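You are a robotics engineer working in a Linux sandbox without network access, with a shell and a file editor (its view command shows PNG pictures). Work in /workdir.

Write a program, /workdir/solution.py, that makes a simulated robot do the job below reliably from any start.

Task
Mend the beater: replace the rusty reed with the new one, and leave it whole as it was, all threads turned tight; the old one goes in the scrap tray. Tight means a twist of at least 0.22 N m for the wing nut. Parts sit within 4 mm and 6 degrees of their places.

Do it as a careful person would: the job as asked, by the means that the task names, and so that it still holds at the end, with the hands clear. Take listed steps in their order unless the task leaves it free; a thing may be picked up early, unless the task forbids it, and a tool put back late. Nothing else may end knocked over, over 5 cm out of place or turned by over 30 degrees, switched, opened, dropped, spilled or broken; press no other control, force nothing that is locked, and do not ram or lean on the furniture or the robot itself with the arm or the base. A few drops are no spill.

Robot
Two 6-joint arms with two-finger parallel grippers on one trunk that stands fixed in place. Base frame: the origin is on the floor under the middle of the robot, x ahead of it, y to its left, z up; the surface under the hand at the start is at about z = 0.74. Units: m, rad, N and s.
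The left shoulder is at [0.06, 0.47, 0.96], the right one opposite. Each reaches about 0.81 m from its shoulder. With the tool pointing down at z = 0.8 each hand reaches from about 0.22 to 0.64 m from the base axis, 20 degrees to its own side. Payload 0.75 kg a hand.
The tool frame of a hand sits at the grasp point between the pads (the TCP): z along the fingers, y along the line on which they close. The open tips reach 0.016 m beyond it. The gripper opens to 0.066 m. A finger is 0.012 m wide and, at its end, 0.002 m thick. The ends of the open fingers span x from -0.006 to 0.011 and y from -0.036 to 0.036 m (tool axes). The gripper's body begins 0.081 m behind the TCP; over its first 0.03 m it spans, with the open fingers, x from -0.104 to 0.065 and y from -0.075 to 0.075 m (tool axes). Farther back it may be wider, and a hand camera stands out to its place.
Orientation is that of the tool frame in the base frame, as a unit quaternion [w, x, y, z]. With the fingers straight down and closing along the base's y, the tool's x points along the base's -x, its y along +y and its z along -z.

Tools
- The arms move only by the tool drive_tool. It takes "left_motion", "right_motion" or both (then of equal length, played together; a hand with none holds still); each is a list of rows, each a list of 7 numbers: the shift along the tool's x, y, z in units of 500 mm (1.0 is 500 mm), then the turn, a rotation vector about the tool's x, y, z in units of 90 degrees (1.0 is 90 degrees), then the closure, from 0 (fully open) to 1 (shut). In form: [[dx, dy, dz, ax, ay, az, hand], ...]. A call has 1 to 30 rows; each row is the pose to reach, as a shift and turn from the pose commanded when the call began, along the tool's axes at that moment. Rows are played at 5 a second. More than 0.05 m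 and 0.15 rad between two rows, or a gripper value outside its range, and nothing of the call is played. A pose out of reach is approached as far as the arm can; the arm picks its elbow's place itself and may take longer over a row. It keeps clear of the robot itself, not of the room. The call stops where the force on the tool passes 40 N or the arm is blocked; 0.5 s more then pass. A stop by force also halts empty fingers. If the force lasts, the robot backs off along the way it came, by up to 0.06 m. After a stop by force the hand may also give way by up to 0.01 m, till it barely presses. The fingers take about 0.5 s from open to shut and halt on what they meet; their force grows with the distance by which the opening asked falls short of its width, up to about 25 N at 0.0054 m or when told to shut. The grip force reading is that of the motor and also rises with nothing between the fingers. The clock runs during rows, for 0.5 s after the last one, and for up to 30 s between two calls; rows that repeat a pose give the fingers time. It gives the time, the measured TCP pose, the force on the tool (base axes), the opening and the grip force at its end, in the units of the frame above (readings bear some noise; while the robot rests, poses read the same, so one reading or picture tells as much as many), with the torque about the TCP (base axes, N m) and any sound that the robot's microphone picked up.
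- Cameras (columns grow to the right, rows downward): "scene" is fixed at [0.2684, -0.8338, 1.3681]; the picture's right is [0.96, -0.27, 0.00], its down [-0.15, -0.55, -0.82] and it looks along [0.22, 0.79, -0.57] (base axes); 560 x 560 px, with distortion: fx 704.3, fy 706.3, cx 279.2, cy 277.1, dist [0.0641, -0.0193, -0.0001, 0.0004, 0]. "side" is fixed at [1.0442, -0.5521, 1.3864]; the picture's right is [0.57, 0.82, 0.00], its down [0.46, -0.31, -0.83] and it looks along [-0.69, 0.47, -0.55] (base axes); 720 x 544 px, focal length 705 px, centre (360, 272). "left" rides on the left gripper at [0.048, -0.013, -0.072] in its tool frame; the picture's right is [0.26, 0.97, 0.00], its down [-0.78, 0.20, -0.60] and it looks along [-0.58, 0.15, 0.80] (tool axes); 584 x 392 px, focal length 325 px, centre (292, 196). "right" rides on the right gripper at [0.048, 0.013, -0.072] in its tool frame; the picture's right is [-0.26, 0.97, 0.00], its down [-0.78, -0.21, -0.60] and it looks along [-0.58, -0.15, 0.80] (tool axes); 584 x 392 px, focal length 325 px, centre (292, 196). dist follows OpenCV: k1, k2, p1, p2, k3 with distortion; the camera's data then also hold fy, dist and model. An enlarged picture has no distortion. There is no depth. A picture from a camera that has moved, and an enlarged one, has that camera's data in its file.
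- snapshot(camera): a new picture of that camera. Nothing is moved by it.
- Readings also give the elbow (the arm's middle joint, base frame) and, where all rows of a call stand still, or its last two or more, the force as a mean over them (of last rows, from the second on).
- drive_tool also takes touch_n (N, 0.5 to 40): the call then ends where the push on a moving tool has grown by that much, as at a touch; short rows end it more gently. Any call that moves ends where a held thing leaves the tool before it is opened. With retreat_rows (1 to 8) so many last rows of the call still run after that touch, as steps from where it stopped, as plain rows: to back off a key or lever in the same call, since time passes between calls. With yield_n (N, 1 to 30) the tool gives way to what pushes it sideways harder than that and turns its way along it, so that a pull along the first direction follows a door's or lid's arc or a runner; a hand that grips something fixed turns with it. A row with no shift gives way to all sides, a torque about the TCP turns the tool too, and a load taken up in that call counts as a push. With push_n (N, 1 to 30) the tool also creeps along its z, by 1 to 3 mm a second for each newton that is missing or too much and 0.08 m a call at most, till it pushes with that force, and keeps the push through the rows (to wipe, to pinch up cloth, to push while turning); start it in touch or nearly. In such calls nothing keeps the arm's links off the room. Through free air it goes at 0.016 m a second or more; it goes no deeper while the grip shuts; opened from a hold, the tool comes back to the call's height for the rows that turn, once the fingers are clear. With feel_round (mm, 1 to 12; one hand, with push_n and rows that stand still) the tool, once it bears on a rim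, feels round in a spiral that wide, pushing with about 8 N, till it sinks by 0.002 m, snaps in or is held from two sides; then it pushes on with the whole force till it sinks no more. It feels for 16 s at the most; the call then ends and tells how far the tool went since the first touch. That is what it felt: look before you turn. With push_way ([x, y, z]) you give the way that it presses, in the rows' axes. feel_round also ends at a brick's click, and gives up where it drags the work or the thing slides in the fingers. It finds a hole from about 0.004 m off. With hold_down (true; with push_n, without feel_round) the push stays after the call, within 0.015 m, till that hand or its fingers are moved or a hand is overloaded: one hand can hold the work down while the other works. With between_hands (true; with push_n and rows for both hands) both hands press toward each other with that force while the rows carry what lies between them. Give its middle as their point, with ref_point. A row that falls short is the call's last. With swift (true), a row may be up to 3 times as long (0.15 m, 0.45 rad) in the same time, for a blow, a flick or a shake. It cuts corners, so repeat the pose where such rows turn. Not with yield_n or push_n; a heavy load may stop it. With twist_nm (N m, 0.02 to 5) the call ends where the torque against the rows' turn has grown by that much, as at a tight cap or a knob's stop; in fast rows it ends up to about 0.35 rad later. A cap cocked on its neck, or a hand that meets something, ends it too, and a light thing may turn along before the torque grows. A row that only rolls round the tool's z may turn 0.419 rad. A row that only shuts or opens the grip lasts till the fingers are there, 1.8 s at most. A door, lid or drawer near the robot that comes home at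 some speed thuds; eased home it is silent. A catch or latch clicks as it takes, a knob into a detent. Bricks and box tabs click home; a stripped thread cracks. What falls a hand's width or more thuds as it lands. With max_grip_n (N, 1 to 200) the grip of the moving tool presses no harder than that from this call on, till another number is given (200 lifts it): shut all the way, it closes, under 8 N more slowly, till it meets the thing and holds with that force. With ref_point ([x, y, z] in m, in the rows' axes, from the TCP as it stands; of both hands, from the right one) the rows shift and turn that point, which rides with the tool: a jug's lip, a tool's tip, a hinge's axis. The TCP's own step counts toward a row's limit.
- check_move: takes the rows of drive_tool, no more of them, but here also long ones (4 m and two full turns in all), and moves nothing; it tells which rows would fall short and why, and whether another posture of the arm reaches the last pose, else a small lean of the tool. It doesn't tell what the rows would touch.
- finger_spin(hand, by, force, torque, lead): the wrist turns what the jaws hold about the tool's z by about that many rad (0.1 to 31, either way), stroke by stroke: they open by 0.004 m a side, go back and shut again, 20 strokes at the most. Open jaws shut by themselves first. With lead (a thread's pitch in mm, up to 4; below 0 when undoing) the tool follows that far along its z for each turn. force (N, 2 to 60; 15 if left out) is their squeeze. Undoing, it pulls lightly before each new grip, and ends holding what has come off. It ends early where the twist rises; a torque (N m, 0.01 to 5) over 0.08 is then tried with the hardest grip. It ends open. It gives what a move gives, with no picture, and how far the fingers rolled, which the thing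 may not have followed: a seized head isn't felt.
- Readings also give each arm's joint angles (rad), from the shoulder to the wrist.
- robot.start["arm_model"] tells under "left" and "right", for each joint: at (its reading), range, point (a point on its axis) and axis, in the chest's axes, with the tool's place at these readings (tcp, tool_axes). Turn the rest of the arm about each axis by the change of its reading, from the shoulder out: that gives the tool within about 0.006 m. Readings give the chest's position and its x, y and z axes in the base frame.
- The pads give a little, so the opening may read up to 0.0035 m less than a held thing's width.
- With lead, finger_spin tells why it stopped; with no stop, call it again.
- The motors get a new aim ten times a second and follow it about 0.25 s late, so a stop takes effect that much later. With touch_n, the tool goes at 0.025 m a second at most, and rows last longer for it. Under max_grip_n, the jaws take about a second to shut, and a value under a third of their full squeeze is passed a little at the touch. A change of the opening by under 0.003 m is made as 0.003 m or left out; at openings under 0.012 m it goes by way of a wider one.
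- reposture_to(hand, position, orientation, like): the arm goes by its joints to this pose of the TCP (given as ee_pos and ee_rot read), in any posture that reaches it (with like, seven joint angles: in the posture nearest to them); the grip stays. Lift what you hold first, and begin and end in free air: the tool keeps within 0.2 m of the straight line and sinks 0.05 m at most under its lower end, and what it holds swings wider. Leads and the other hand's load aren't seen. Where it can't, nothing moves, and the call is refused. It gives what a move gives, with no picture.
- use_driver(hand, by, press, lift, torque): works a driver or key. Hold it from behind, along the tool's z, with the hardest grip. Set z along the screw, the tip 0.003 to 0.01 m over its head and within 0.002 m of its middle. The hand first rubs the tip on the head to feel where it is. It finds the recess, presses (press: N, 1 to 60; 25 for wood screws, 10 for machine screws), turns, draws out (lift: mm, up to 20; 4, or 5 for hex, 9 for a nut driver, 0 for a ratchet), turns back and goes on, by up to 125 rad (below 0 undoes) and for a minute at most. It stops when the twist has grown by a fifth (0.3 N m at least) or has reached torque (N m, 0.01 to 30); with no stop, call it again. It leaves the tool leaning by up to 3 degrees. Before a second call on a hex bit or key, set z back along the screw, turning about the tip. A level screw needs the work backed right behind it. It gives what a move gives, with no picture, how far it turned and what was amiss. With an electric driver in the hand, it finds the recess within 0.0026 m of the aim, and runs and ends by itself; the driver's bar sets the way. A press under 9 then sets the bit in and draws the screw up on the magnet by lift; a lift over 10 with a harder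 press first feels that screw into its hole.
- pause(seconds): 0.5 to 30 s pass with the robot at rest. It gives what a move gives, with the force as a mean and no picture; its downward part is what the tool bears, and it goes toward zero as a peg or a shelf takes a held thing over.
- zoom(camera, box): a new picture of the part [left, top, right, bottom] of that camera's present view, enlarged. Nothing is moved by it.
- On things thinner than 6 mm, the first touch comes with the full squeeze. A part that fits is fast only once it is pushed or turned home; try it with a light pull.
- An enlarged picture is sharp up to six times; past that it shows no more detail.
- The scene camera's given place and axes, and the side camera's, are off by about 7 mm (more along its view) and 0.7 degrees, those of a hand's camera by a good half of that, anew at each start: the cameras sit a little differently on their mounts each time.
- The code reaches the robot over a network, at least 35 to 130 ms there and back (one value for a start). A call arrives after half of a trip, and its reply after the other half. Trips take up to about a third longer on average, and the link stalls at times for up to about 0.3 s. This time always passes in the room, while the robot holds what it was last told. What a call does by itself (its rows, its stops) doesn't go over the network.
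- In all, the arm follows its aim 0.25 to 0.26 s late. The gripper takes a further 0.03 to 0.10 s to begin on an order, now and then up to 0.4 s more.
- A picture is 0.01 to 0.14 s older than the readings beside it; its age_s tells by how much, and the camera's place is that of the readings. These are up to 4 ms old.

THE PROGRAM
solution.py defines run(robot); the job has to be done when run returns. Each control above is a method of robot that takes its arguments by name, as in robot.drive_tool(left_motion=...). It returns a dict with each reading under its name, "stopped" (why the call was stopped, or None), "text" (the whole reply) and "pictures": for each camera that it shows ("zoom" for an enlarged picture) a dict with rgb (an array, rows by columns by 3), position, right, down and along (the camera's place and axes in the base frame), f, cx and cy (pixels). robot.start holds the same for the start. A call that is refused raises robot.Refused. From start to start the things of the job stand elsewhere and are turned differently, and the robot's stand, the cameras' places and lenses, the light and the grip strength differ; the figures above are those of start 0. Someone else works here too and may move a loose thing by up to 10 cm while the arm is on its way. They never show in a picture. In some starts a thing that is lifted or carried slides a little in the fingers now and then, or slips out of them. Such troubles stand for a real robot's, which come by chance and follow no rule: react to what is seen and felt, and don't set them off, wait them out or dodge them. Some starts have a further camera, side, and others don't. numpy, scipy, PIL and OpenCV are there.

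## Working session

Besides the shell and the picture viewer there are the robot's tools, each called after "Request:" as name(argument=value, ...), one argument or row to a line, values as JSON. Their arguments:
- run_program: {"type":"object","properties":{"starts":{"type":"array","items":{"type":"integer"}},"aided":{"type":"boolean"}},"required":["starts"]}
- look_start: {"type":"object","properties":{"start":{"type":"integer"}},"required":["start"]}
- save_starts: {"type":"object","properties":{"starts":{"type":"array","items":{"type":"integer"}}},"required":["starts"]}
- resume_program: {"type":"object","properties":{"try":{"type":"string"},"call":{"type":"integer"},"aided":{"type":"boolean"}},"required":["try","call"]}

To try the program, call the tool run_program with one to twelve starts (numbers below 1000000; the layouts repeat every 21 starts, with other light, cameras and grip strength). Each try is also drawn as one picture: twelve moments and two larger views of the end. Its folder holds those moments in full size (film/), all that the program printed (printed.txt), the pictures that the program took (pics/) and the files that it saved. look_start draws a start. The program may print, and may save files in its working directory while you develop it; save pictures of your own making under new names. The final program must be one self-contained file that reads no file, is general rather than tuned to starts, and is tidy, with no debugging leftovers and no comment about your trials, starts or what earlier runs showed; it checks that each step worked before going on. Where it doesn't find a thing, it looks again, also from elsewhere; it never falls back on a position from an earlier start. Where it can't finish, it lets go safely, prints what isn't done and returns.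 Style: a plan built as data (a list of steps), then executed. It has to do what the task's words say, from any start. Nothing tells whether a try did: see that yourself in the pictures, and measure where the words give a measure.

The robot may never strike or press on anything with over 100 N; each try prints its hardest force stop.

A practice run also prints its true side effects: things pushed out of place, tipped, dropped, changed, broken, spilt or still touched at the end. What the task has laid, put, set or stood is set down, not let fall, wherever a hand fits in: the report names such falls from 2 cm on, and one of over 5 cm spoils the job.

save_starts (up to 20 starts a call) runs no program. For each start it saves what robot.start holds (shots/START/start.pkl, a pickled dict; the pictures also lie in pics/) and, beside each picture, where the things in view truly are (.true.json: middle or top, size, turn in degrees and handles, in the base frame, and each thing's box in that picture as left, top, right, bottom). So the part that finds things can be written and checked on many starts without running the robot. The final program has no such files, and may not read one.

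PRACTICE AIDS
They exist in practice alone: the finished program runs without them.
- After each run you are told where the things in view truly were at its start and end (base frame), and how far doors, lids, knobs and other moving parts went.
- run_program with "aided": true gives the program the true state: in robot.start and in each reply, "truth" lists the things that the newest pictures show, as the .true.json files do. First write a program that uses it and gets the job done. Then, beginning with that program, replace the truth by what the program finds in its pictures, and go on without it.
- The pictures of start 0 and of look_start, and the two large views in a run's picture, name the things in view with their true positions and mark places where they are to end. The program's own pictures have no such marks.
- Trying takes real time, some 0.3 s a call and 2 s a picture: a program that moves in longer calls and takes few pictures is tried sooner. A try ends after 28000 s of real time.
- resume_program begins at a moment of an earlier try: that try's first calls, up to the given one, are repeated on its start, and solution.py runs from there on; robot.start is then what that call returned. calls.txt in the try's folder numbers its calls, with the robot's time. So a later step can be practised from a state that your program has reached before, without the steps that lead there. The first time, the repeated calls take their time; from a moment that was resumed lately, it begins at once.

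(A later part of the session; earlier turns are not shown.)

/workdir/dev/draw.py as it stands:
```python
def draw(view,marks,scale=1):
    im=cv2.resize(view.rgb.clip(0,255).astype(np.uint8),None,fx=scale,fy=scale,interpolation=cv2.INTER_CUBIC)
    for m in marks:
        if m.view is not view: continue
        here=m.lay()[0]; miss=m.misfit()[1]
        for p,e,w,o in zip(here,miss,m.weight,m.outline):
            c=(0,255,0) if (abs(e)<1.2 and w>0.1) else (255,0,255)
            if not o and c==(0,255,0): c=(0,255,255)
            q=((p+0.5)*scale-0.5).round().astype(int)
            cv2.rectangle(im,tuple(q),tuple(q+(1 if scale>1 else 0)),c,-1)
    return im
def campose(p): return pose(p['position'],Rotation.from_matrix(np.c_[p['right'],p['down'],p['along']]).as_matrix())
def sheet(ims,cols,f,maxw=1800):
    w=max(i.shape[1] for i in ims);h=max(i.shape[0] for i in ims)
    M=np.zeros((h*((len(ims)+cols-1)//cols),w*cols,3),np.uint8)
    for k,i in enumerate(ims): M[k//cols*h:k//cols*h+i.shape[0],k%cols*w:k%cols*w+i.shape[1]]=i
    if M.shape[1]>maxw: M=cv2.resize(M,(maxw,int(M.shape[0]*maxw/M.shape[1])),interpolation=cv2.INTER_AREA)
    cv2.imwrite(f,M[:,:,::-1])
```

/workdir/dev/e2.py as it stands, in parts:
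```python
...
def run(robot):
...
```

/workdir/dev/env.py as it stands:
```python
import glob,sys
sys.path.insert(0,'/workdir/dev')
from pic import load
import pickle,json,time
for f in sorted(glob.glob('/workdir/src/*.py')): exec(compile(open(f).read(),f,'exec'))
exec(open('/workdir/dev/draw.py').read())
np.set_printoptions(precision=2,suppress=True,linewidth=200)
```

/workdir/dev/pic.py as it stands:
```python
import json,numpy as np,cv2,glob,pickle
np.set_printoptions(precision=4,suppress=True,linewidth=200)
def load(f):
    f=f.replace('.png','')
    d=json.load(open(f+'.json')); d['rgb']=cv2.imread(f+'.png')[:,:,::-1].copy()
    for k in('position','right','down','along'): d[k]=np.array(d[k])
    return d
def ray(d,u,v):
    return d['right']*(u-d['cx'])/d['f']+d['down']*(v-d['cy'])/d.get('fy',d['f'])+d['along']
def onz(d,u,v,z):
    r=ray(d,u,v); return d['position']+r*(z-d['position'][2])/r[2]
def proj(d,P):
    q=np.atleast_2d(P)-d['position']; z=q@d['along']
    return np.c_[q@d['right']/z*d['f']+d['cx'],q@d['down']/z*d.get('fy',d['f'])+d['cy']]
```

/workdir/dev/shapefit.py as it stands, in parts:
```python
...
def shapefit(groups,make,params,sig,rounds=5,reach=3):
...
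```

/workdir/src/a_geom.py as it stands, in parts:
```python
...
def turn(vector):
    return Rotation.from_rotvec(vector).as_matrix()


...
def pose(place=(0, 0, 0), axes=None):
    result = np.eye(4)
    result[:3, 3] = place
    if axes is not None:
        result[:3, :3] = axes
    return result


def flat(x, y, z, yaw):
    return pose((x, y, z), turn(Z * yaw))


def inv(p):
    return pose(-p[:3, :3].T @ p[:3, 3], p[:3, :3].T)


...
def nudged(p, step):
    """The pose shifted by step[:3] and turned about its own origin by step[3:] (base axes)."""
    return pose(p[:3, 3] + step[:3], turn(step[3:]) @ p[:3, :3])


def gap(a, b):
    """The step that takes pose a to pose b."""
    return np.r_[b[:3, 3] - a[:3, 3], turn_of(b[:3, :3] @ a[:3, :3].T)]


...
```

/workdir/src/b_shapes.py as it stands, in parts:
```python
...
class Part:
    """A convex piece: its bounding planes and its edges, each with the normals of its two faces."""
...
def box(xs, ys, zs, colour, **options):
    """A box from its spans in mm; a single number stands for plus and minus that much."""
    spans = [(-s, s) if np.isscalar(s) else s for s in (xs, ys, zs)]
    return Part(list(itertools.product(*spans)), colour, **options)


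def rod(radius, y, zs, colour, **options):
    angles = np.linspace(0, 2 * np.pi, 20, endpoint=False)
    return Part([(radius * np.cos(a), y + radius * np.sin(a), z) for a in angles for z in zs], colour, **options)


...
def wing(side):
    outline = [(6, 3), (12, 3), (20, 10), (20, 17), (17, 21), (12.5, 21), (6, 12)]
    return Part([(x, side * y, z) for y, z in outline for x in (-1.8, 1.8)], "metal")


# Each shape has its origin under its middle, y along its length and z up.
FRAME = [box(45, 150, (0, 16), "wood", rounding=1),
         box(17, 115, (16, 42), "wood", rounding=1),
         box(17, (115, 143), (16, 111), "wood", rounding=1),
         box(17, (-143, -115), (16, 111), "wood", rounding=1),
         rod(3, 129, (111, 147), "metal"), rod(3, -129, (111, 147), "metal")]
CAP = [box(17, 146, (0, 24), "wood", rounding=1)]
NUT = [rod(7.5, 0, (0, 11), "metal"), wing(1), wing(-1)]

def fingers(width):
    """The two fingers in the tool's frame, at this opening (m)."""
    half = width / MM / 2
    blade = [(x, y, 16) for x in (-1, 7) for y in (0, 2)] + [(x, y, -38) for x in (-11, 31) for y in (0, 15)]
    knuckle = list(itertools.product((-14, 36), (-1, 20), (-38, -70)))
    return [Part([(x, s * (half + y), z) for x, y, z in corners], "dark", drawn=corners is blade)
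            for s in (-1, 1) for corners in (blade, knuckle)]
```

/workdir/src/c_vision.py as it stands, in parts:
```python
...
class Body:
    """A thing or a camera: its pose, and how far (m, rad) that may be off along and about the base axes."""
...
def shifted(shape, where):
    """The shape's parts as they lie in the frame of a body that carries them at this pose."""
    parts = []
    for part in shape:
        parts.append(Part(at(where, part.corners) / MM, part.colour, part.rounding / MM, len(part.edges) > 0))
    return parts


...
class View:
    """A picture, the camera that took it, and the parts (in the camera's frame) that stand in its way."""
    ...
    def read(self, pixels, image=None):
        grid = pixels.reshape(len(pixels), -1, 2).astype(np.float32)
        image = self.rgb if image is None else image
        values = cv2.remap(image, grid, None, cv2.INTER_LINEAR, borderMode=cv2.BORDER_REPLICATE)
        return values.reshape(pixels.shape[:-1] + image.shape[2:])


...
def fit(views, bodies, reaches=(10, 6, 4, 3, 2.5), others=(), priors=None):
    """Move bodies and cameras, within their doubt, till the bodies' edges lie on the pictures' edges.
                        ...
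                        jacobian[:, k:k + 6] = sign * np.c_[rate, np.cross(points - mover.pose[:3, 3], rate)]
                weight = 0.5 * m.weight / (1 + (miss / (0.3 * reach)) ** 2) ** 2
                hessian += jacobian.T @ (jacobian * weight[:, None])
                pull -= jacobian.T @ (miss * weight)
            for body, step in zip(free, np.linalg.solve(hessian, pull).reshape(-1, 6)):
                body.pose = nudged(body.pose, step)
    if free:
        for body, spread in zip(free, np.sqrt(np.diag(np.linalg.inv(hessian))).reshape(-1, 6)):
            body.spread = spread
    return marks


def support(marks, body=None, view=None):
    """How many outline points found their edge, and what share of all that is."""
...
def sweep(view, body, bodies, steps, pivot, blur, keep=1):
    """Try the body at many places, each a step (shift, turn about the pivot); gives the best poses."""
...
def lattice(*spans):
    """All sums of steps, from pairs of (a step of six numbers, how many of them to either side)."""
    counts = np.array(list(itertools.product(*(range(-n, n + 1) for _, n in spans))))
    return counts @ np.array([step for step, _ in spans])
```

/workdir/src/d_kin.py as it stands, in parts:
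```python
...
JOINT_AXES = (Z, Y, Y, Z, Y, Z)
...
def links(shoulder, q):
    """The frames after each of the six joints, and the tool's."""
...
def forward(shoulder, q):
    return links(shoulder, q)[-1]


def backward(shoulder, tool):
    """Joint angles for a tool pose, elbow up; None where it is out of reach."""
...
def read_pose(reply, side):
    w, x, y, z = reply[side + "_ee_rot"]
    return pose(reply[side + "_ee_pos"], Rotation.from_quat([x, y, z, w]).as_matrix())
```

View /tmp/a.png

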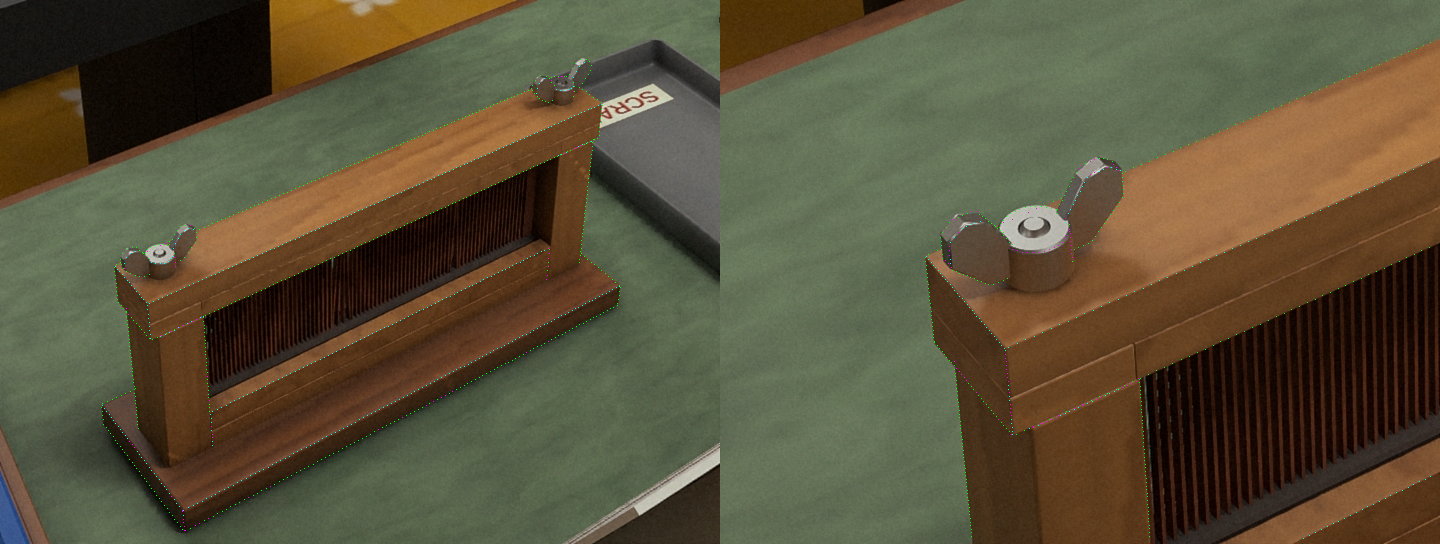

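```bash
cd /workdir; python3 - <<'E'
s=open('src/b_shapes.py').read()
s=s.replace('''    outline = [(6, 3), (12, 3), (20, 10), (20, 17), (17, 21), (12.5, 21), (6, 12)]
    return Part([(x, side * y, z) for y, z in outline for x in (-1.8, 1.8)], "metal")''','''    outline = [(6, 3), (11.7, 3), (20, 11.5), (20, 18.1), (17.3, 20.9), (12.1, 20.9), (6, 11.7)]
    return Part([(x, side * y, z) for y, z in outline for x in (-1.9, 1.9)], "metal", rounding=0.4)''')
s=s.replace('''FRAME = [box(45, 150, (0, 16), "wood", rounding=1),
         box(17, 115, (16, 42), "wood", rounding=1),
         box(17, (115, 143), (16, 111), "wood", rounding=1),
         box(17, (-143, -115), (16, 111), "wood", rounding=1),''','''FRAME = [box(45, 150.2, (0, 16.3), "wood", rounding=1.8),
         box(17, 116, (16, 42.5), "wood", rounding=0.6),
         box(17, (116, 142), (16, 111), "wood", rounding=0.8),
         box(17, (-142, -116), (16, 111), "wood", rounding=0.8),''')
s=s.replace('CAP = [box(17, 146, (0, 24), "wood", rounding=1)]','CAP = [box(17, 146, (0, 24), "wood", rounding=0.5)]').replace('rod(7.5, 0, (0, 11)','rod(7.3, 0, (0, 11)')
open('src/b_shapes.py','w').write(s)
s=open('src/c_vision.py').read()
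s=s.replace("            body.spread = spread\n","            body.spread = spread\n        fit.cov = np.linalg.inv(hessian)\n")
open('src/c_vision.py','w').write(s)
E
cat > dev/calib2.py <<'E'
exec(open('/workdir/dev/env.py').read())
from scipy.optimize import least_squares
SH={'left':np.array([.06,.47,.96]),'right':np.array([.06,-.47,.96])}
WHOLE=FRAME+shifted(CAP,pose((0,0,.111)))+shifted(NUT,pose((0,.129,.135)))+shifted(NUT,pose((0,-.129,.135)))+[box(2,114,(30,120),'any',drawn=False),box(6,114,(30,44),'any',drawn=False)]
def grav(S,q):
    F=links(S,q); ms=[(1,F[1]@[.02,0,.2,1],.8),(2,F[2]@[0,0,.15,1],.7),(5,F[5]@[.01,0,.09,1],.6)]
    return np.array([sum(np.cross(c[:3]-F[j][:3,3],-Z*m*9.8)@(F[j][:3,:3]@JOINT_AXES[j]) for k,c,m in ms if k>=j) for j in range(6)])
def pred(o,x):
    S=SH[o['h']]; q=o['q']+x[:6]+np.r_[0,x[12:14],x[14],x[15],0]*o['g']+x[16:22]*o['lag']
    return nudged(pose(S),x[22:28])@pose(-S)@forward(S,q)@o['M']@pose(x[6:9],turn(x[9:12]))
for run,y in(('005_start18',-.005),('005_start6',.045)):
  O=pickle.load(open(f'/tmp/cal_{run}.pkl','rb'))
  L=pickle.load(open(f'/workdir/runs/{run}/log.pkl','rb')); cm=[c for n,k,r,p,c in L if n=='snapshot']
  for o,c in zip(O,cm): o['qc']=backward(SH[o['h']],pose(*c[o['h']]))
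  for h in('right','left'):
    os_=[o for o in O if o['h']==h]
    M=np.mean([inv(o['T'])@o['C0'] for o in os_],0); M=pose(M[:3,3],Rotation.from_matrix(M[:3,:3]).as_matrix())
    print(run,h,M[:3,3]*1e3)
    for o in os_:
        o['M']=M; o['q']=backward(SH[h],o['C0']@inv(M)); o['g']=grav(SH[h],o['q']); o['lag']=o['q']-o['qc']-[0,.02,.01,0,0,0]; o['cov']=np.diag(o['sp']**2*4)
    for stage,use in enumerate((12,12,12,16,22,28)):
        sig=np.r_[[.02]*5,.1,[.004]*3,[.007]*3,[.01]*4,[1]*6,[.003]*3,[.01]*3]; sig[use:]=1e-8
        Ws=[np.linalg.cholesky(np.linalg.inv(o['cov']+np.diag([.0002]*3+[.001]*3)**2)).T for o in os_]
        f=lambda x:np.r_[np.concatenate([W@gap(pred(o,x*sig),o['C']) for o,W in zip(os_,Ws)]),x]
        s=least_squares(f,np.zeros(28),loss='soft_l1',f_scale=2); x=s.x*sig
        if stage<2:
            for o in os_:
                cam=Body((),pred(o,x),[.006]*3+[.02]*3); v=View(load(o['f']),cam,shifted(fingers(.066),inv(M)))
                m=fit([v],[Body(WHOLE,flat(.41,y,.74,0))],(6,4,3,2.5)); o['C']=cam.pose; o['cov']=fit.cov
        else:
            E=np.array([gap(pred(o,x)@inv(M),o['C']@inv(M)) for o in os_])
            print(use,'chi',round(np.mean(s.fun[:-28]**2),2),'med',np.median(np.abs(E),0)*1e3,'\n   x',(x[:use]*1e3).round(1))
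E
python3 dev/calib2.py | tr -s ' '
```

```text
005_start18 right [ 48.15 13.39 -72.35]
12 chi 1.64 med [0.33 0.47 0.58 3.13 2.44 0.75] 
 x [ -8. -4.2 7.7 24.2 -13. 74.1 3. -0.3 1.4 3.2 -2.8 -2.2]
16 chi 1.41 med [0.32 0.48 0.35 3.06 2.39 0.65] 
 x [ -7.9 -14.6 -2.7 24.1 -14.1 74.2 3. -0.1 1.2 3.2 -2.9 -2.3 1.6 4.2 -3.3 -2.8]
22 chi 1.35 med [0.3 0.49 0.33 3.11 2.38 0.7 ] 
 x [ -7.8 -14.2 1.6 24. -13.7 74.4 3. -0.2 1.3 3.1 -3. -2.3 1.5 2.4 -4.1 -2.3 4.9 -34.2 -67.7 52.5 -99.7 -49. ]
28 chi 1.21 med [0.22 0.43 0.3 2.72 1.74 0.38] 
 x [ -6. -3.5 -0.3 29.4 -11.7 74.8 2.9 -0.1 0.9 2.8 -2.4 -1.9 0.3 2. -5.9 0.8 29.4 -38.8 -54.1 35.1 -90.1 -29.5 0.8 -1.1 -0.9 -2.6 -5.7 -1.5]
005_start18 left [ 47.86 -12.34 -72.35]
12 chi 0.36 med [0.18 0.23 0.33 2.82 1.51 0.68] 
 x [ -1.9 -1.8 -0. 1.2 3.8 -42.8 -0.4 -1.5 0.3 2.4 -0.3 -0.4]
16 chi 0.34 med [0.18 0.26 0.25 2.52 1.43 0.68] 
 x [ -1.8 -6.8 -1. 1.1 3.3 -42.7 -0.4 -1.5 0.3 2.4 -0.3 -0.4 0.7 0.6 -2.3 0.9]
22 chi 0.33 med [0.17 0.27 0.21 2.39 1.41 0.65] 
 x [ -1.8 -5.8 1.2 1. 3.1 -42.7 -0.4 -1.5 0.2 2.3 -0.2 -0.3 0.5 -0. -3.3 1.3 6.5 1.3 35.7 -7.5 13.4 -2. ]
28 chi 0.33 med [0.19 0.26 0.18 2.55 1.32 0.7 ] 
 x [ -0.1 -6.6 0.4 0.3 3. -41.1 -0.4 -1.6 0.4 2.3 -0.2 -0.3 0.6 0. -2.4 2.2 0.4 2.6 38. -23.1 15.9 -8.9 -0.6 -0.4 0.5 1.7 0.4 -0. ]
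005_start6 right [ 47.84 13.17 -72.28]
12 chi 0.75 med [0.29 0.24 0.58 1.35 1.98 0.44] 
 x [-14.1 -11.4 9.2 30. -0.1 -21.3 -0.3 -1.6 -1.8 -0.3 2.3 1.6]
16 chi 0.64 med [0.24 0.21 0.44 1.27 2.23 0.5 ] 
 x [-14.2 -21.1 1.9 30. 1. -21.4 -0.3 -2. -1.3 0.5 2.2 1.6 1.3 2.3 12.1 6.3]
22 chi 0.61 med [0.25 0.25 0.45 1.11 1.94 0.48] 
 x [-14.2 -21.6 2.8 30.1 1.1 -21.3 -0.3 -2. -1.2 0.4 2.1 1.5 1.3 2. 10.4 6.1 -42.1 11. -11.5 85.8 -1.7 -10.6]
28 chi 0.39 med [0.21 0.14 0.26 1.29 1.54 0.41] 
 x [ -6.1 -13.9 -13.7 26.1 0.9 -15.1 -0.1 -1.9 -1. 0.2 1.4 1. 0.3 6.3 0.2 0.8 -30.9 9.7 -4.3 45.9 -13.5 -1.2 1.5 -2.6 0.8 0.3 6.9 -1.5]
005_start6 left [ 47.98 -12.58 -72.36]
12 chi 2.42 med [0.29 0.44 0.47 2.62 2.02 0.52] 
 x [ 4.9 -6.9 4.5 -14.6 -0.6 -81.1 -2. 0.7 2.3 0.4 -3.1 -2.4]
16 chi 2.12 med [0.22 0.5 0.43 2.57 1.52 0.57] 
 x [ 5.2 -16.6 7.4 -15.1 0.6 -80.8 -1.9 0.1 3.1 2.1 -2.8 -2.2 1.3 -1.1 16.8 9.6]
22 chi 2.04 med [0.22 0.43 0.41 2.33 1.73 0.52] 
 x [ 5.1 -15.5 9.2 -15. 0.1 -80.9 -1.9 0.2 3. 1.9 -3. -2.3 1.1 -1.7 14.1 6. -32.9 -26.5 -6.5 118.3 27. -96.6]
28 chi 1.93 med [0.18 0.27 0.42 1.46 1.77 0.61] 
 x [ 5.2 4.4 -2.1 -16.8 -1.2 -79.4 -1.8 1.1 1.8 1.2 -3.3 -2.5 -0.3 -1.5 -0.5 2.7 2.9 -17.2 -17.8 39.3 5. -64.7 -2.3 1.8 0.9 1.5 -0.9 1.3]
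```

```bash
cd /workdir; cat > /tmp/t.py <<'E'
exec(open('/workdir/dev/env.py').read())
SH={'left':np.array([.06,.47,.96]),'right':np.array([.06,-.47,.96])}
def grav(S,q):
    F=links(S,q); ms=[(1,F[1]@[.02,0,.2,1],.8),(2,F[2]@[0,0,.15,1],.7),(5,F[5]@[0,0,.09,1],.6)]
    return np.array([sum(np.cross(c[:3]-F[j][:3,3],-Z*m*9.8)@(F[j][:3,:3]@JOINT_AXES[j]) for k,c,m in ms if k>=j) for j in range(6)])
for run in('005_start18','005_start6'):
  L=pickle.load(open(f'/workdir/runs/{run}/log.pkl','rb'))
  for h in('right','left'):
    D=[];prev=None;Ms=[]
    for i,(n,k,r,p,c) in enumerate(L):
        if n=='snapshot' and k['camera']==h: Ms.append(gap(np.eye(4),inv(T)@campose(p[h])))
        if n=='reposture_to': prev=None
        if n!='drive_tool' or h+'_motion' not in k: continue
        S=SH[h];T=read_pose(r,h); q=backward(S,T); qc=backward(S,pose(*c[h]))
        qr=np.array(r[h+'_joint angles'])[[0,1,3,4,5,6]]*([1]*6 if h=='right' else [-1,1,1,-1,1,-1])
        if prev is not None: D.append(np.r_[qr-prev,qr-qc,grav(S,q),q-qr])
        prev=qr
    D=np.array(D); print(run,h,'mount sd',np.std(Ms,0)*1e3,'q-qr',D[:,18:].mean(0)*1e3,D[:,18:].std(0)*1e3)
    for j in range(6):
        d=D[np.abs(D[:,j])>0.03]; s=np.sign(d[:,j]); g=d[:,12+j]
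        A=np.c_[np.ones(len(d)),g,-s,-s*np.abs(g)] if j in(1,2) else np.c_[np.ones(len(d)),g,-s] if j in(3,4) else np.c_[np.ones(len(d)),-s]
        x=np.linalg.lstsq(A,d[:,6+j],rcond=None)[0]; print('  ',j,len(d),x*1e3,'res',np.std(A@x-d[:,6+j])*1e3,'g',g.min().round(2),g.max().round(2))
E
python3 /tmp/t.py
```

```text
005_start18 right mount sd [0.81 0.65 0.22 1.12 0.8  0.8 ] q-qr [-0.22 -0.26 -0.66  0.54  0.16  0.4 ] [0.65 1.04 1.67 1.01 1.53 1.17]
   0 24 [0.96 2.63] res 2.098311001819251 g 0.0 0.0
   1 29 [ 33.55  -1.43 -37.67   7.74] res 7.093743932765476 g 4.86 7.23
   2 34 [-309.64  114.88  -86.23   34.22] res 8.854396431147629 g 2.73 2.82
   3 10 [-2.63 10.35  3.76] res 1.363268532907942 g -0.15 0.23
   4 22 [-2.42 22.98  4.9 ] res 6.05328170063032 g -0.03 0.11
   5 45 [-0.6   5.06] res 2.189823502309838 g -0.0 0.0
005_start18 left mount sd [ 24.45   5.92  17.95 121.07 523.72 243.54] q-qr [ 0.12  0.34 -1.34  0.04  0.81 -0.9 ] [0.68 1.28 2.11 1.19 1.78 1.  ]
   0 14 [-0.83  2.46] res 1.8377242088467682 g 0.0 0.0
   1 19 [-77.86  14.5    1.46   2.15] res 6.717881012615182 g 5.97 7.18
   2 26 [-294.62  110.     84.16  -27.51] res 5.28826093203948 g 2.72 2.83
   3 11 [ 0.96 18.59  3.05] res 1.6455662528113384 g -0.11 0.05
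   4 31 [  -2.4  -112.08    3.44] res 5.251946866988692 g -0.03 0.04
   5 38 [-0.37  5.45] res 2.0664027154260336 g -0.0 0.0
005_start6 right mount sd [0.57 0.83 0.16 1.6  1.48 1.29] q-qr [ 0.08 -0.21 -0.4   0.1   0.23  0.68] [0.64 1.17 2.   1.12 1.77 1.07]
   0 10 [-0.88  2.87] res 1.6615318557352534 g 0.0 0.0
   1 21 [ -4.9    3.53  80.17 -10.25] res 11.314394734375043 g 5.43 7.33
   2 31 [-299.3   111.05  -16.1     9.73] res 8.80521683261308 g 2.72 2.9
   3 10 [-0.28 27.    3.85] res 2.044692317345876 g -0.16 0.12
   4 24 [ -0.87 -16.13   3.25] res 5.65321756194966 g -0.03 0.12
   5 41 [-0.76  5.39] res 2.5513109759919503 g -0.0 0.0
005_start6 left mount sd [  2.55  35.38  17.36  88.37 388.24  54.06] q-qr [ 0.23  0.14 -1.02 -0.55  0.65 -0.79] [0.67 1.07 1.62 1.03 1.56 1.15]
   0 20 [-0.24  3.1 ] res 2.155869442541906 g 0.0 0.0
   1 27 [11.46  1.61  0.21  1.91] res 7.181745573057086 g 3.16 7.04
   2 37 [ -73.6    30.36 -112.17   43.53] res 7.00544731442717 g 2.68 2.83
   3 9 [-0.06  3.63  3.88] res 1.4693176508828423 g -0.21 0.23
   4 32 [-0.95 18.57  3.3 ] res 4.861723495490288 g -0.09 0.21
   5 45 [0.58 4.02] res 2.161830732853565 g -0.0 0.0
```

```bash
cd /workdir; cat > /tmp/t.py <<'E'
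exec(open('/workdir/dev/env.py').read())
for run in('005_start18','005_start6'):
  O=pickle.load(open(f'/tmp/cal_{run}.pkl','rb'))
  for h in('right','left'):
    os_=[o for o in O if o['h']==h]
    A=np.concatenate([np.c_[o['T'][:3,:3],np.eye(3)] for o in os_]); b=np.concatenate([o['C0'][:3,3]-o['T'][:3,3] for o in os_])
    x=np.linalg.lstsq(A,b,rcond=None)[0]; print(run,h,x*1e3,(A@x-b).reshape(-1,3).std(0)*1e3)
    M=pose((.048,.013*(1 if h=='right' else -1),-.0723),Rotation.from_matrix(np.mean([o['T'][:3,:3].T@o['C0'][:3,:3] for o in os_],0)).as_matrix())
    print(np.array2string(M[:3,:3].T.ravel(),precision=4))
    if run[-1]=='8' and h=='right':
      for o in os_[:12]: print(gap(o['T'],o['C0']@inv(M))*1e3,np.array(o['r'][h+'_joint angles']))
E
python3 /tmp/t.py
```

```text
005_start18 right [ 48.3   12.79 -72.34  -1.19  -0.17   0.  ] [0.15 0.16 0.15]
[-0.2569  0.9664  0.0001 -0.7757 -0.2061 -0.5965 -0.5765 -0.1533  0.8026]
[-1.01 -0.58  0.18 -0.86 -0.44 -0.57] [ 0.77  0.48  0.    1.23  0.    1.44 -0.59]
[-1.15 -0.49 -0.18 -1.4   0.33 -0.19] [ 0.86  0.69  0.    0.79  0.    1.69 -0.11]
[-0.76 -0.53 -0.15 -0.42 -0.58  1.27] [ 0.56  0.38  0.    1.27  0.32  1.43 -1.31]
[-0.92 -0.46 -0.33 -0.2   0.07  1.44] [ 0.64  0.66  0.    0.83  0.34  1.62 -1.44]
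[-1.44 -0.35 -0.03 -0.42  0.52 -0.52] [0.81 0.5  0.   1.02 0.   1.66 0.84]
[-0.78 -0.21 -0.22 -0.95  1.2  -0.55] [ 0.78  0.53  0.    1.01 -0.    1.61 -2.36]
[-1.11  0.01 -0.14 -0.07  0.83 -1.74] [ 0.77  0.53  0.    1.02  0.    1.61 -2.36]
[-0.82  0.24  0.12 -0.2   0.68  0.33] [ 0.78  0.56  0.    1.   -0.    1.61 -2.37]
[-0.94 -0.05  0.14  0.39  0.09 -0.18] [ 0.87  0.73  0.    0.8  -0.    1.63 -1.86]
[-1.35 -0.55  0.19  0.07 -0.74 -0.9 ] [ 0.84  0.63  0.    1.   -0.    1.55 -0.14]
[-0.81 -0.09  0.17  0.09  0.46  0.43] [ 0.78  0.54  0.    1.06 -0.    1.59 -1.52]
[-0.8   0.03  0.22  0.48 -0.69  0.32] [ 0.85  0.65  0.    0.99 -0.    1.53 -1.81]
005_start18 left [ 48.3  -12.81 -72.02   1.18   0.56   0.34] [0.16 0.14 0.16]
[ 0.2552  0.9669 -0.0001 -0.776   0.2048 -0.5966 -0.5768  0.1523  0.8026]
005_start6 right [ 48.38  12.8  -71.84   0.01   1.16   0.46] [0.24 0.17 0.15]
[-0.2544  0.9671 -0.0005 -0.7757 -0.2044 -0.5971 -0.5775 -0.1515  0.8022]
005_start6 left [ 48.29 -12.81 -72.19   0.31  -1.17   0.17] [0.12 0.2  0.15]
[ 0.2576  0.9662  0.0003 -0.7755  0.2069 -0.5965 -0.5764  0.1535  0.8026]
```

```bash
cd /workdir; cat > /tmp/t.py <<'E'
exec(open('/workdir/dev/env.py').read())
SH={'left':np.array([.06,.47,.96]),'right':np.array([.06,-.47,.96])}
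for run in('005_start18','005_start6'):
  L=pickle.load(open(f'/workdir/runs/{run}/log.pkl','rb'))
  for h in('right','left'):
    D=[];prev=None;dq=None
    for i,(n,k,r,p,c) in enumerate(L):
        if n=='reposture_to': prev=None
        if n!='drive_tool' or h+'_motion' not in k: continue
        S=SH[h];T=read_pose(r,h); q=backward(S,T); qc=backward(S,pose(*c[h]))
        qr=np.array(r[h+'_joint angles'])[[0,1,3,4,5,6]]*([1]*6 if h=='right' else [-1,1,1,-1,1,-1])
        if prev is not None:
            if np.abs(qc-prev).max()<1e-6 and dq is not None: D.append(np.r_[dq,qr-qc,qr-pq,np.hypot(*(T[:3,3]-S)[:2]),qr])
            dq=qc-prev
        prev=qc;pq=qr
    D=np.array(D); print(run,h,'creep',np.abs(D[:,12:18]).mean(0)*1e3)
    for j in range(6):
        for s in(1,-1):
            d=D[s*D[:,j]>(0.04 if j in(1,2) else .015)]
            if j in(1,2): print('  ',j,s,[(int(a*1e3),int(b*1e3)) for a,b in sorted(zip(d[:,j]*s,d[:,6+j]))])
            else: print('  ',j,s,len(d),(d[:,6+j].mean()*1e3).round(1),(d[:,6+j].std()*1e3).round(1),end='' if s>0 else '\n')
E
python3 /tmp/t.py
```

```text
005_start18 right creep [1.   5.44 2.38 1.29 2.41 2.29]
   0 1 9 -0.5 2.0   0 -1 6 2.6 1.9
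   1 1 [(72, 12), (108, 18), (139, 13), (197, 12), (203, 4), (204, 3), (272, -8), (300, 4)]
   1 -1 [(43, 35), (56, 34), (93, 33), (117, 34), (388, 27)]
   2 1 [(69, 1), (70, 3), (80, -2), (101, 0), (123, -1), (673, -2)]
   2 -1 [(69, 1), (221, 21), (222, 23), (308, 1), (314, 13), (442, 22), (453, 21), (548, 48)]
   3 1 4 -6.9 2.8   3 -1 3 1.8 1.4
   4 1 8 -6.6 7.5   4 -1 7 4.9 5.0
   5 1 12 -5.4 2.0   5 -1 13 2.4 2.3
005_start18 left creep [1.16 5.42 2.48 1.1  4.84 1.97]
   0 1 8 -2.7 1.9   0 -1 8 1.5 1.8
   1 1 [(51, 1), (52, 7), (83, 13), (109, -5), (132, 8)]
   1 -1 [(49, 36), (51, 36), (55, 31), (66, 28), (99, 27), (133, 39), (179, 38)]
   2 1 [(47, -8), (48, 8), (63, 9), (64, -2), (140, 9), (160, 4), (207, 0), (260, 15), (368, 0)]
   2 -1 [(40, 20), (77, 20), (79, 24), (119, 12), (179, 2), (304, 9)]
   3 1 3 -2.0 3.3   3 -1 4 4.5 1.2
   4 1 11 -3.9 6.3   4 -1 9 -0.8 4.7
   5 1 13 -5.3 2.1   5 -1 10 4.3 2.2
005_start6 right creep [0.88 7.21 4.35 1.47 2.29 1.59]
   0 1 6 -1.9 1.6   0 -1 5 2.8 2.3
   1 1 [(40, 5), (72, 13), (85, 6), (127, 5), (155, 9), (236, 7)]
   1 -1 [(51, 37), (53, 34), (69, 33), (70, 38), (147, 40), (162, 37), (417, 33)]
   2 1 [(85, -3), (95, -4), (110, 3), (133, -3), (151, 4), (227, 10), (872, 2)]
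   2 -1 [(47, 19), (56, 15), (109, 26), (113, 25), (122, 9), (147, 11), (181, 16), (229, 21), (263, 18), (268, 16)]
   3 1 3 -5.1 3.6   3 -1 4 1.8 1.7
   4 1 9 -4.5 5.6   4 -1 10 2.4 3.4
   5 1 12 -3.7 2.1   5 -1 14 3.7 3.0
005_start6 left creep [1.19 5.19 3.25 1.56 3.31 1.81]
   0 1 7 -1.7 1.5   0 -1 8 3.6 2.7
   1 1 [(60, 13), (61, 6), (65, 10), (82, 1), (250, 6)]
   1 -1 [(61, 31), (84, 29), (105, 33), (149, 21), (182, 25), (261, 26)]
   2 1 [(41, -5), (118, 6), (122, 0), (126, 5), (232, -1), (330, 16), (420, 2)]
   2 -1 [(70, 20), (72, 14), (76, 10), (81, 13), (108, 3), (111, 25), (497, 16)]
   3 1 4 -2.5 1.9   3 -1 3 2.5 0.7
   4 1 8 -3.8 3.2   4 -1 9 0.3 4.9
   5 1 13 -2.1 2.7   5 -1 11 4.4 2.0
```

```bash
cd /workdir; cat > /tmp/t.py <<'E'
exec(open('/workdir/dev/env.py').read()); exec(open('/workdir/dev/shapefit.py').read())
def mk(p,w):
    blade=[(p['x0'],p['y0'],p['z0']),(p['x1'],p['y0'],p['z0']),(p['x0'],p['y0']+p['t0'],p['z0']),(p['x1'],p['y0']+p['t0'],p['z0'])]+[(p['x2'],p['y1'],-25),(p['x3'],p['y1'],-25),(p['x2'],p['y1']+p['t1'],-25),(p['x3'],p['y1']+p['t1'],-25)]
    return [Part([(x,s*(w/2+y),z) for x,y,z in blade],'dark') for s in(-1,1)]+[box((-22,45),(s*(w/2-2),s*(w/2+25)),(-23,-60),'dark',drawn=False) for s in(-1,1)]
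make=lambda p:{str(w):mk(p,w) for w in(66,33,13.1)}
p=dict(x0=-1,x1=7,y0=0,y1=0,z0=16,t0=2,x2=-9,x3=25,t1=11)
Rn={'right':np.array([-0.256,0.9667,0,-0.7757,-0.2054,-0.5967,-0.5768,-0.1527,0.8025]).reshape(3,3).T}
Rn['left']=Rn['right']*np.array([[-1,1,1],[1,-1,-1],[-1,1,1]])
MN={h:pose((.0483,.0128*s,-.0722),Rotation.from_matrix(Rn[h]).as_matrix()) for h,s in(('right',1),('left',-1))}
G=[];ims=[]
def add(pics,M,doubt):
    cam=Body((),M.copy(),doubt)
    for d,w in pics:
        v=View(d,cam); B=Body(make(p)[w],np.eye(4)); z=np.zeros(3)
        if w=='66':
            P=sweep(v,B,[B],lattice((np.r_[X*.001,z],6),(np.r_[Y*.001,z],6),(np.r_[Z*.001,z],6)),z,3)[0]; cam.pose=inv(P)@cam.pose
            fit([v],[B],(6,4))
        G.append(([v],[(w,B)],{cam:M.copy()}))
for i in range(21):
    s=pickle.load(open(f'/workdir/shots/{i}/start.pkl','rb'))
    for h in MN: add([(s['pictures'][h],'66')],MN[h],[.002]*3+[.004]*3)
P='/workdir/runs/004_start18/pics/'
M18=MN['right']@pose((3e-3,-.3e-3,1.3e-3),turn([.003,-.0028,-.0022]))
add([(load(P+'003_right'),'66'),(load(P+'005_right'),'33'),(load(P+'008_right'),'13.1')],M18,[.0005]*3+[.003]*3)
M=shapefit(G,make,p,dict(z0=.5,x2=5,x3=5,t1=5),rounds=6,reach=4)
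D=np.array([gap(pri[v[0].camera],v[0].camera.pose) for v,b,pri in G]); print(D[:42].mean(0)*1e3,D[:42].std(0)*1e3,D[42:]*1e3, D[36:38]*1e3,D[12:14]*1e3,[round(support(m)[1],2) for m in M])
sheet([draw(G[i][0][0],M[i]) for i in(0,7,20,-3,-2,-1)],3,'/tmp/a.png')
E
python3 /tmp/t.py
```

```text
0 0.515 {'x0': -0.97, 'x1': 7.04, 'y0': -0.51, 'y1': 1.82, 'z0': 15.35, 't0': 4.27, 'x2': -12.78, 'x3': 24.21, 't1': 7.29}
1 0.648 {'x0': -0.93, 'x1': 7.2, 'y0': -0.64, 'y1': 2.93, 'z0': 15.22, 't0': 5.1, 'x2': -14.66, 'x3': 23.79, 't1': 4.71}
2 0.68 {'x0': -0.98, 'x1': 7.32, 'y0': -0.65, 'y1': 3.32, 'z0': 15.15, 't0': 5.1, 'x2': -15.36, 'x3': 22.54, 't1': 6.01}
3 0.705 {'x0': -0.99, 'x1': 7.47, 'y0': -0.65, 'y1': 3.35, 'z0': 15.14, 't0': 5.05, 'x2': -15.41, 'x3': 21.78, 't1': 4.1}
4 0.755 {'x0': -1.01, 'x1': 7.7, 'y0': -0.64, 'y1': 3.32, 'z0': 15.13, 't0': 4.69, 'x2': -15.34, 'x3': 20.52, 't1': 6.0}
5 0.82 {'x0': -1.0, 'x1': 7.98, 'y0': -0.64, 'y1': 3.28, 'z0': 15.14, 't0': 4.16, 'x2': -15.26, 'x3': 19.3, 't1': 8.14}
sd {'x0': 0.38, 'x1': 0.34, 'y0': 0.19, 'y1': 0.26, 'z0': 0.47, 't0': 0.18, 'x2': 0.55, 'x3': 0.31, 't1': 0.6}
[ 0.18  0.04  0.22  0.13 -0.98  0.19] [2.97 2.29 3.05 1.95 0.9  2.62] [[ 0.  0.  0. -0.  0.  0.]
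 [ 0.  0.  0. -0.  0.  0.]
 [ 0.  0.  0. -0.  0.  0.]] [[-1.31  2.03  2.1  -1.27 -0.53  2.16]
 [ 0.98 -0.42  1.71  0.33  0.45  0.61]] [[ 1.89  0.26  0.23 -1.74 -0.83  2.72]
 [-2.36 -1.46  0.77  2.77 -1.76 -4.35]] [np.float64(0.86), np.float64(0.84), np.float64(0.88), np.float64(0.86), np.float64(0.92), np.float64(0.83), np.float64(0.91), np.float64(0.85), np.float64(0.9), np.float64(0.91), np.float64(0.83), np.float64(0.85), np.float64(0.87), np.float64(0.85), np.float64(0.97), np.float64(0.88), np.float64(0.89), np.float64(0.79), np.float64(0.86), np.float64(0.88), np.float64(0.9), np.float64(0.83), np.float64(0.74), np.float64(0.92), np.float64(0.83), np.float64(0.84), np.float64(0.93), np.float64(0.81), np.float64(0.86), np.float64(0.86), np.float64(0.88), np.float64(0.62), np.float64(0.89), np.float64(0.84), np.float64(0.83), np.float64(0.91), np.float64(0.84), np.float64(0.89), np.float64(0.85), np.float64(0.46), np.float64(0.86), np.float64(0.87), np.float64(0.4), np.float64(0.81), 0.0]
```

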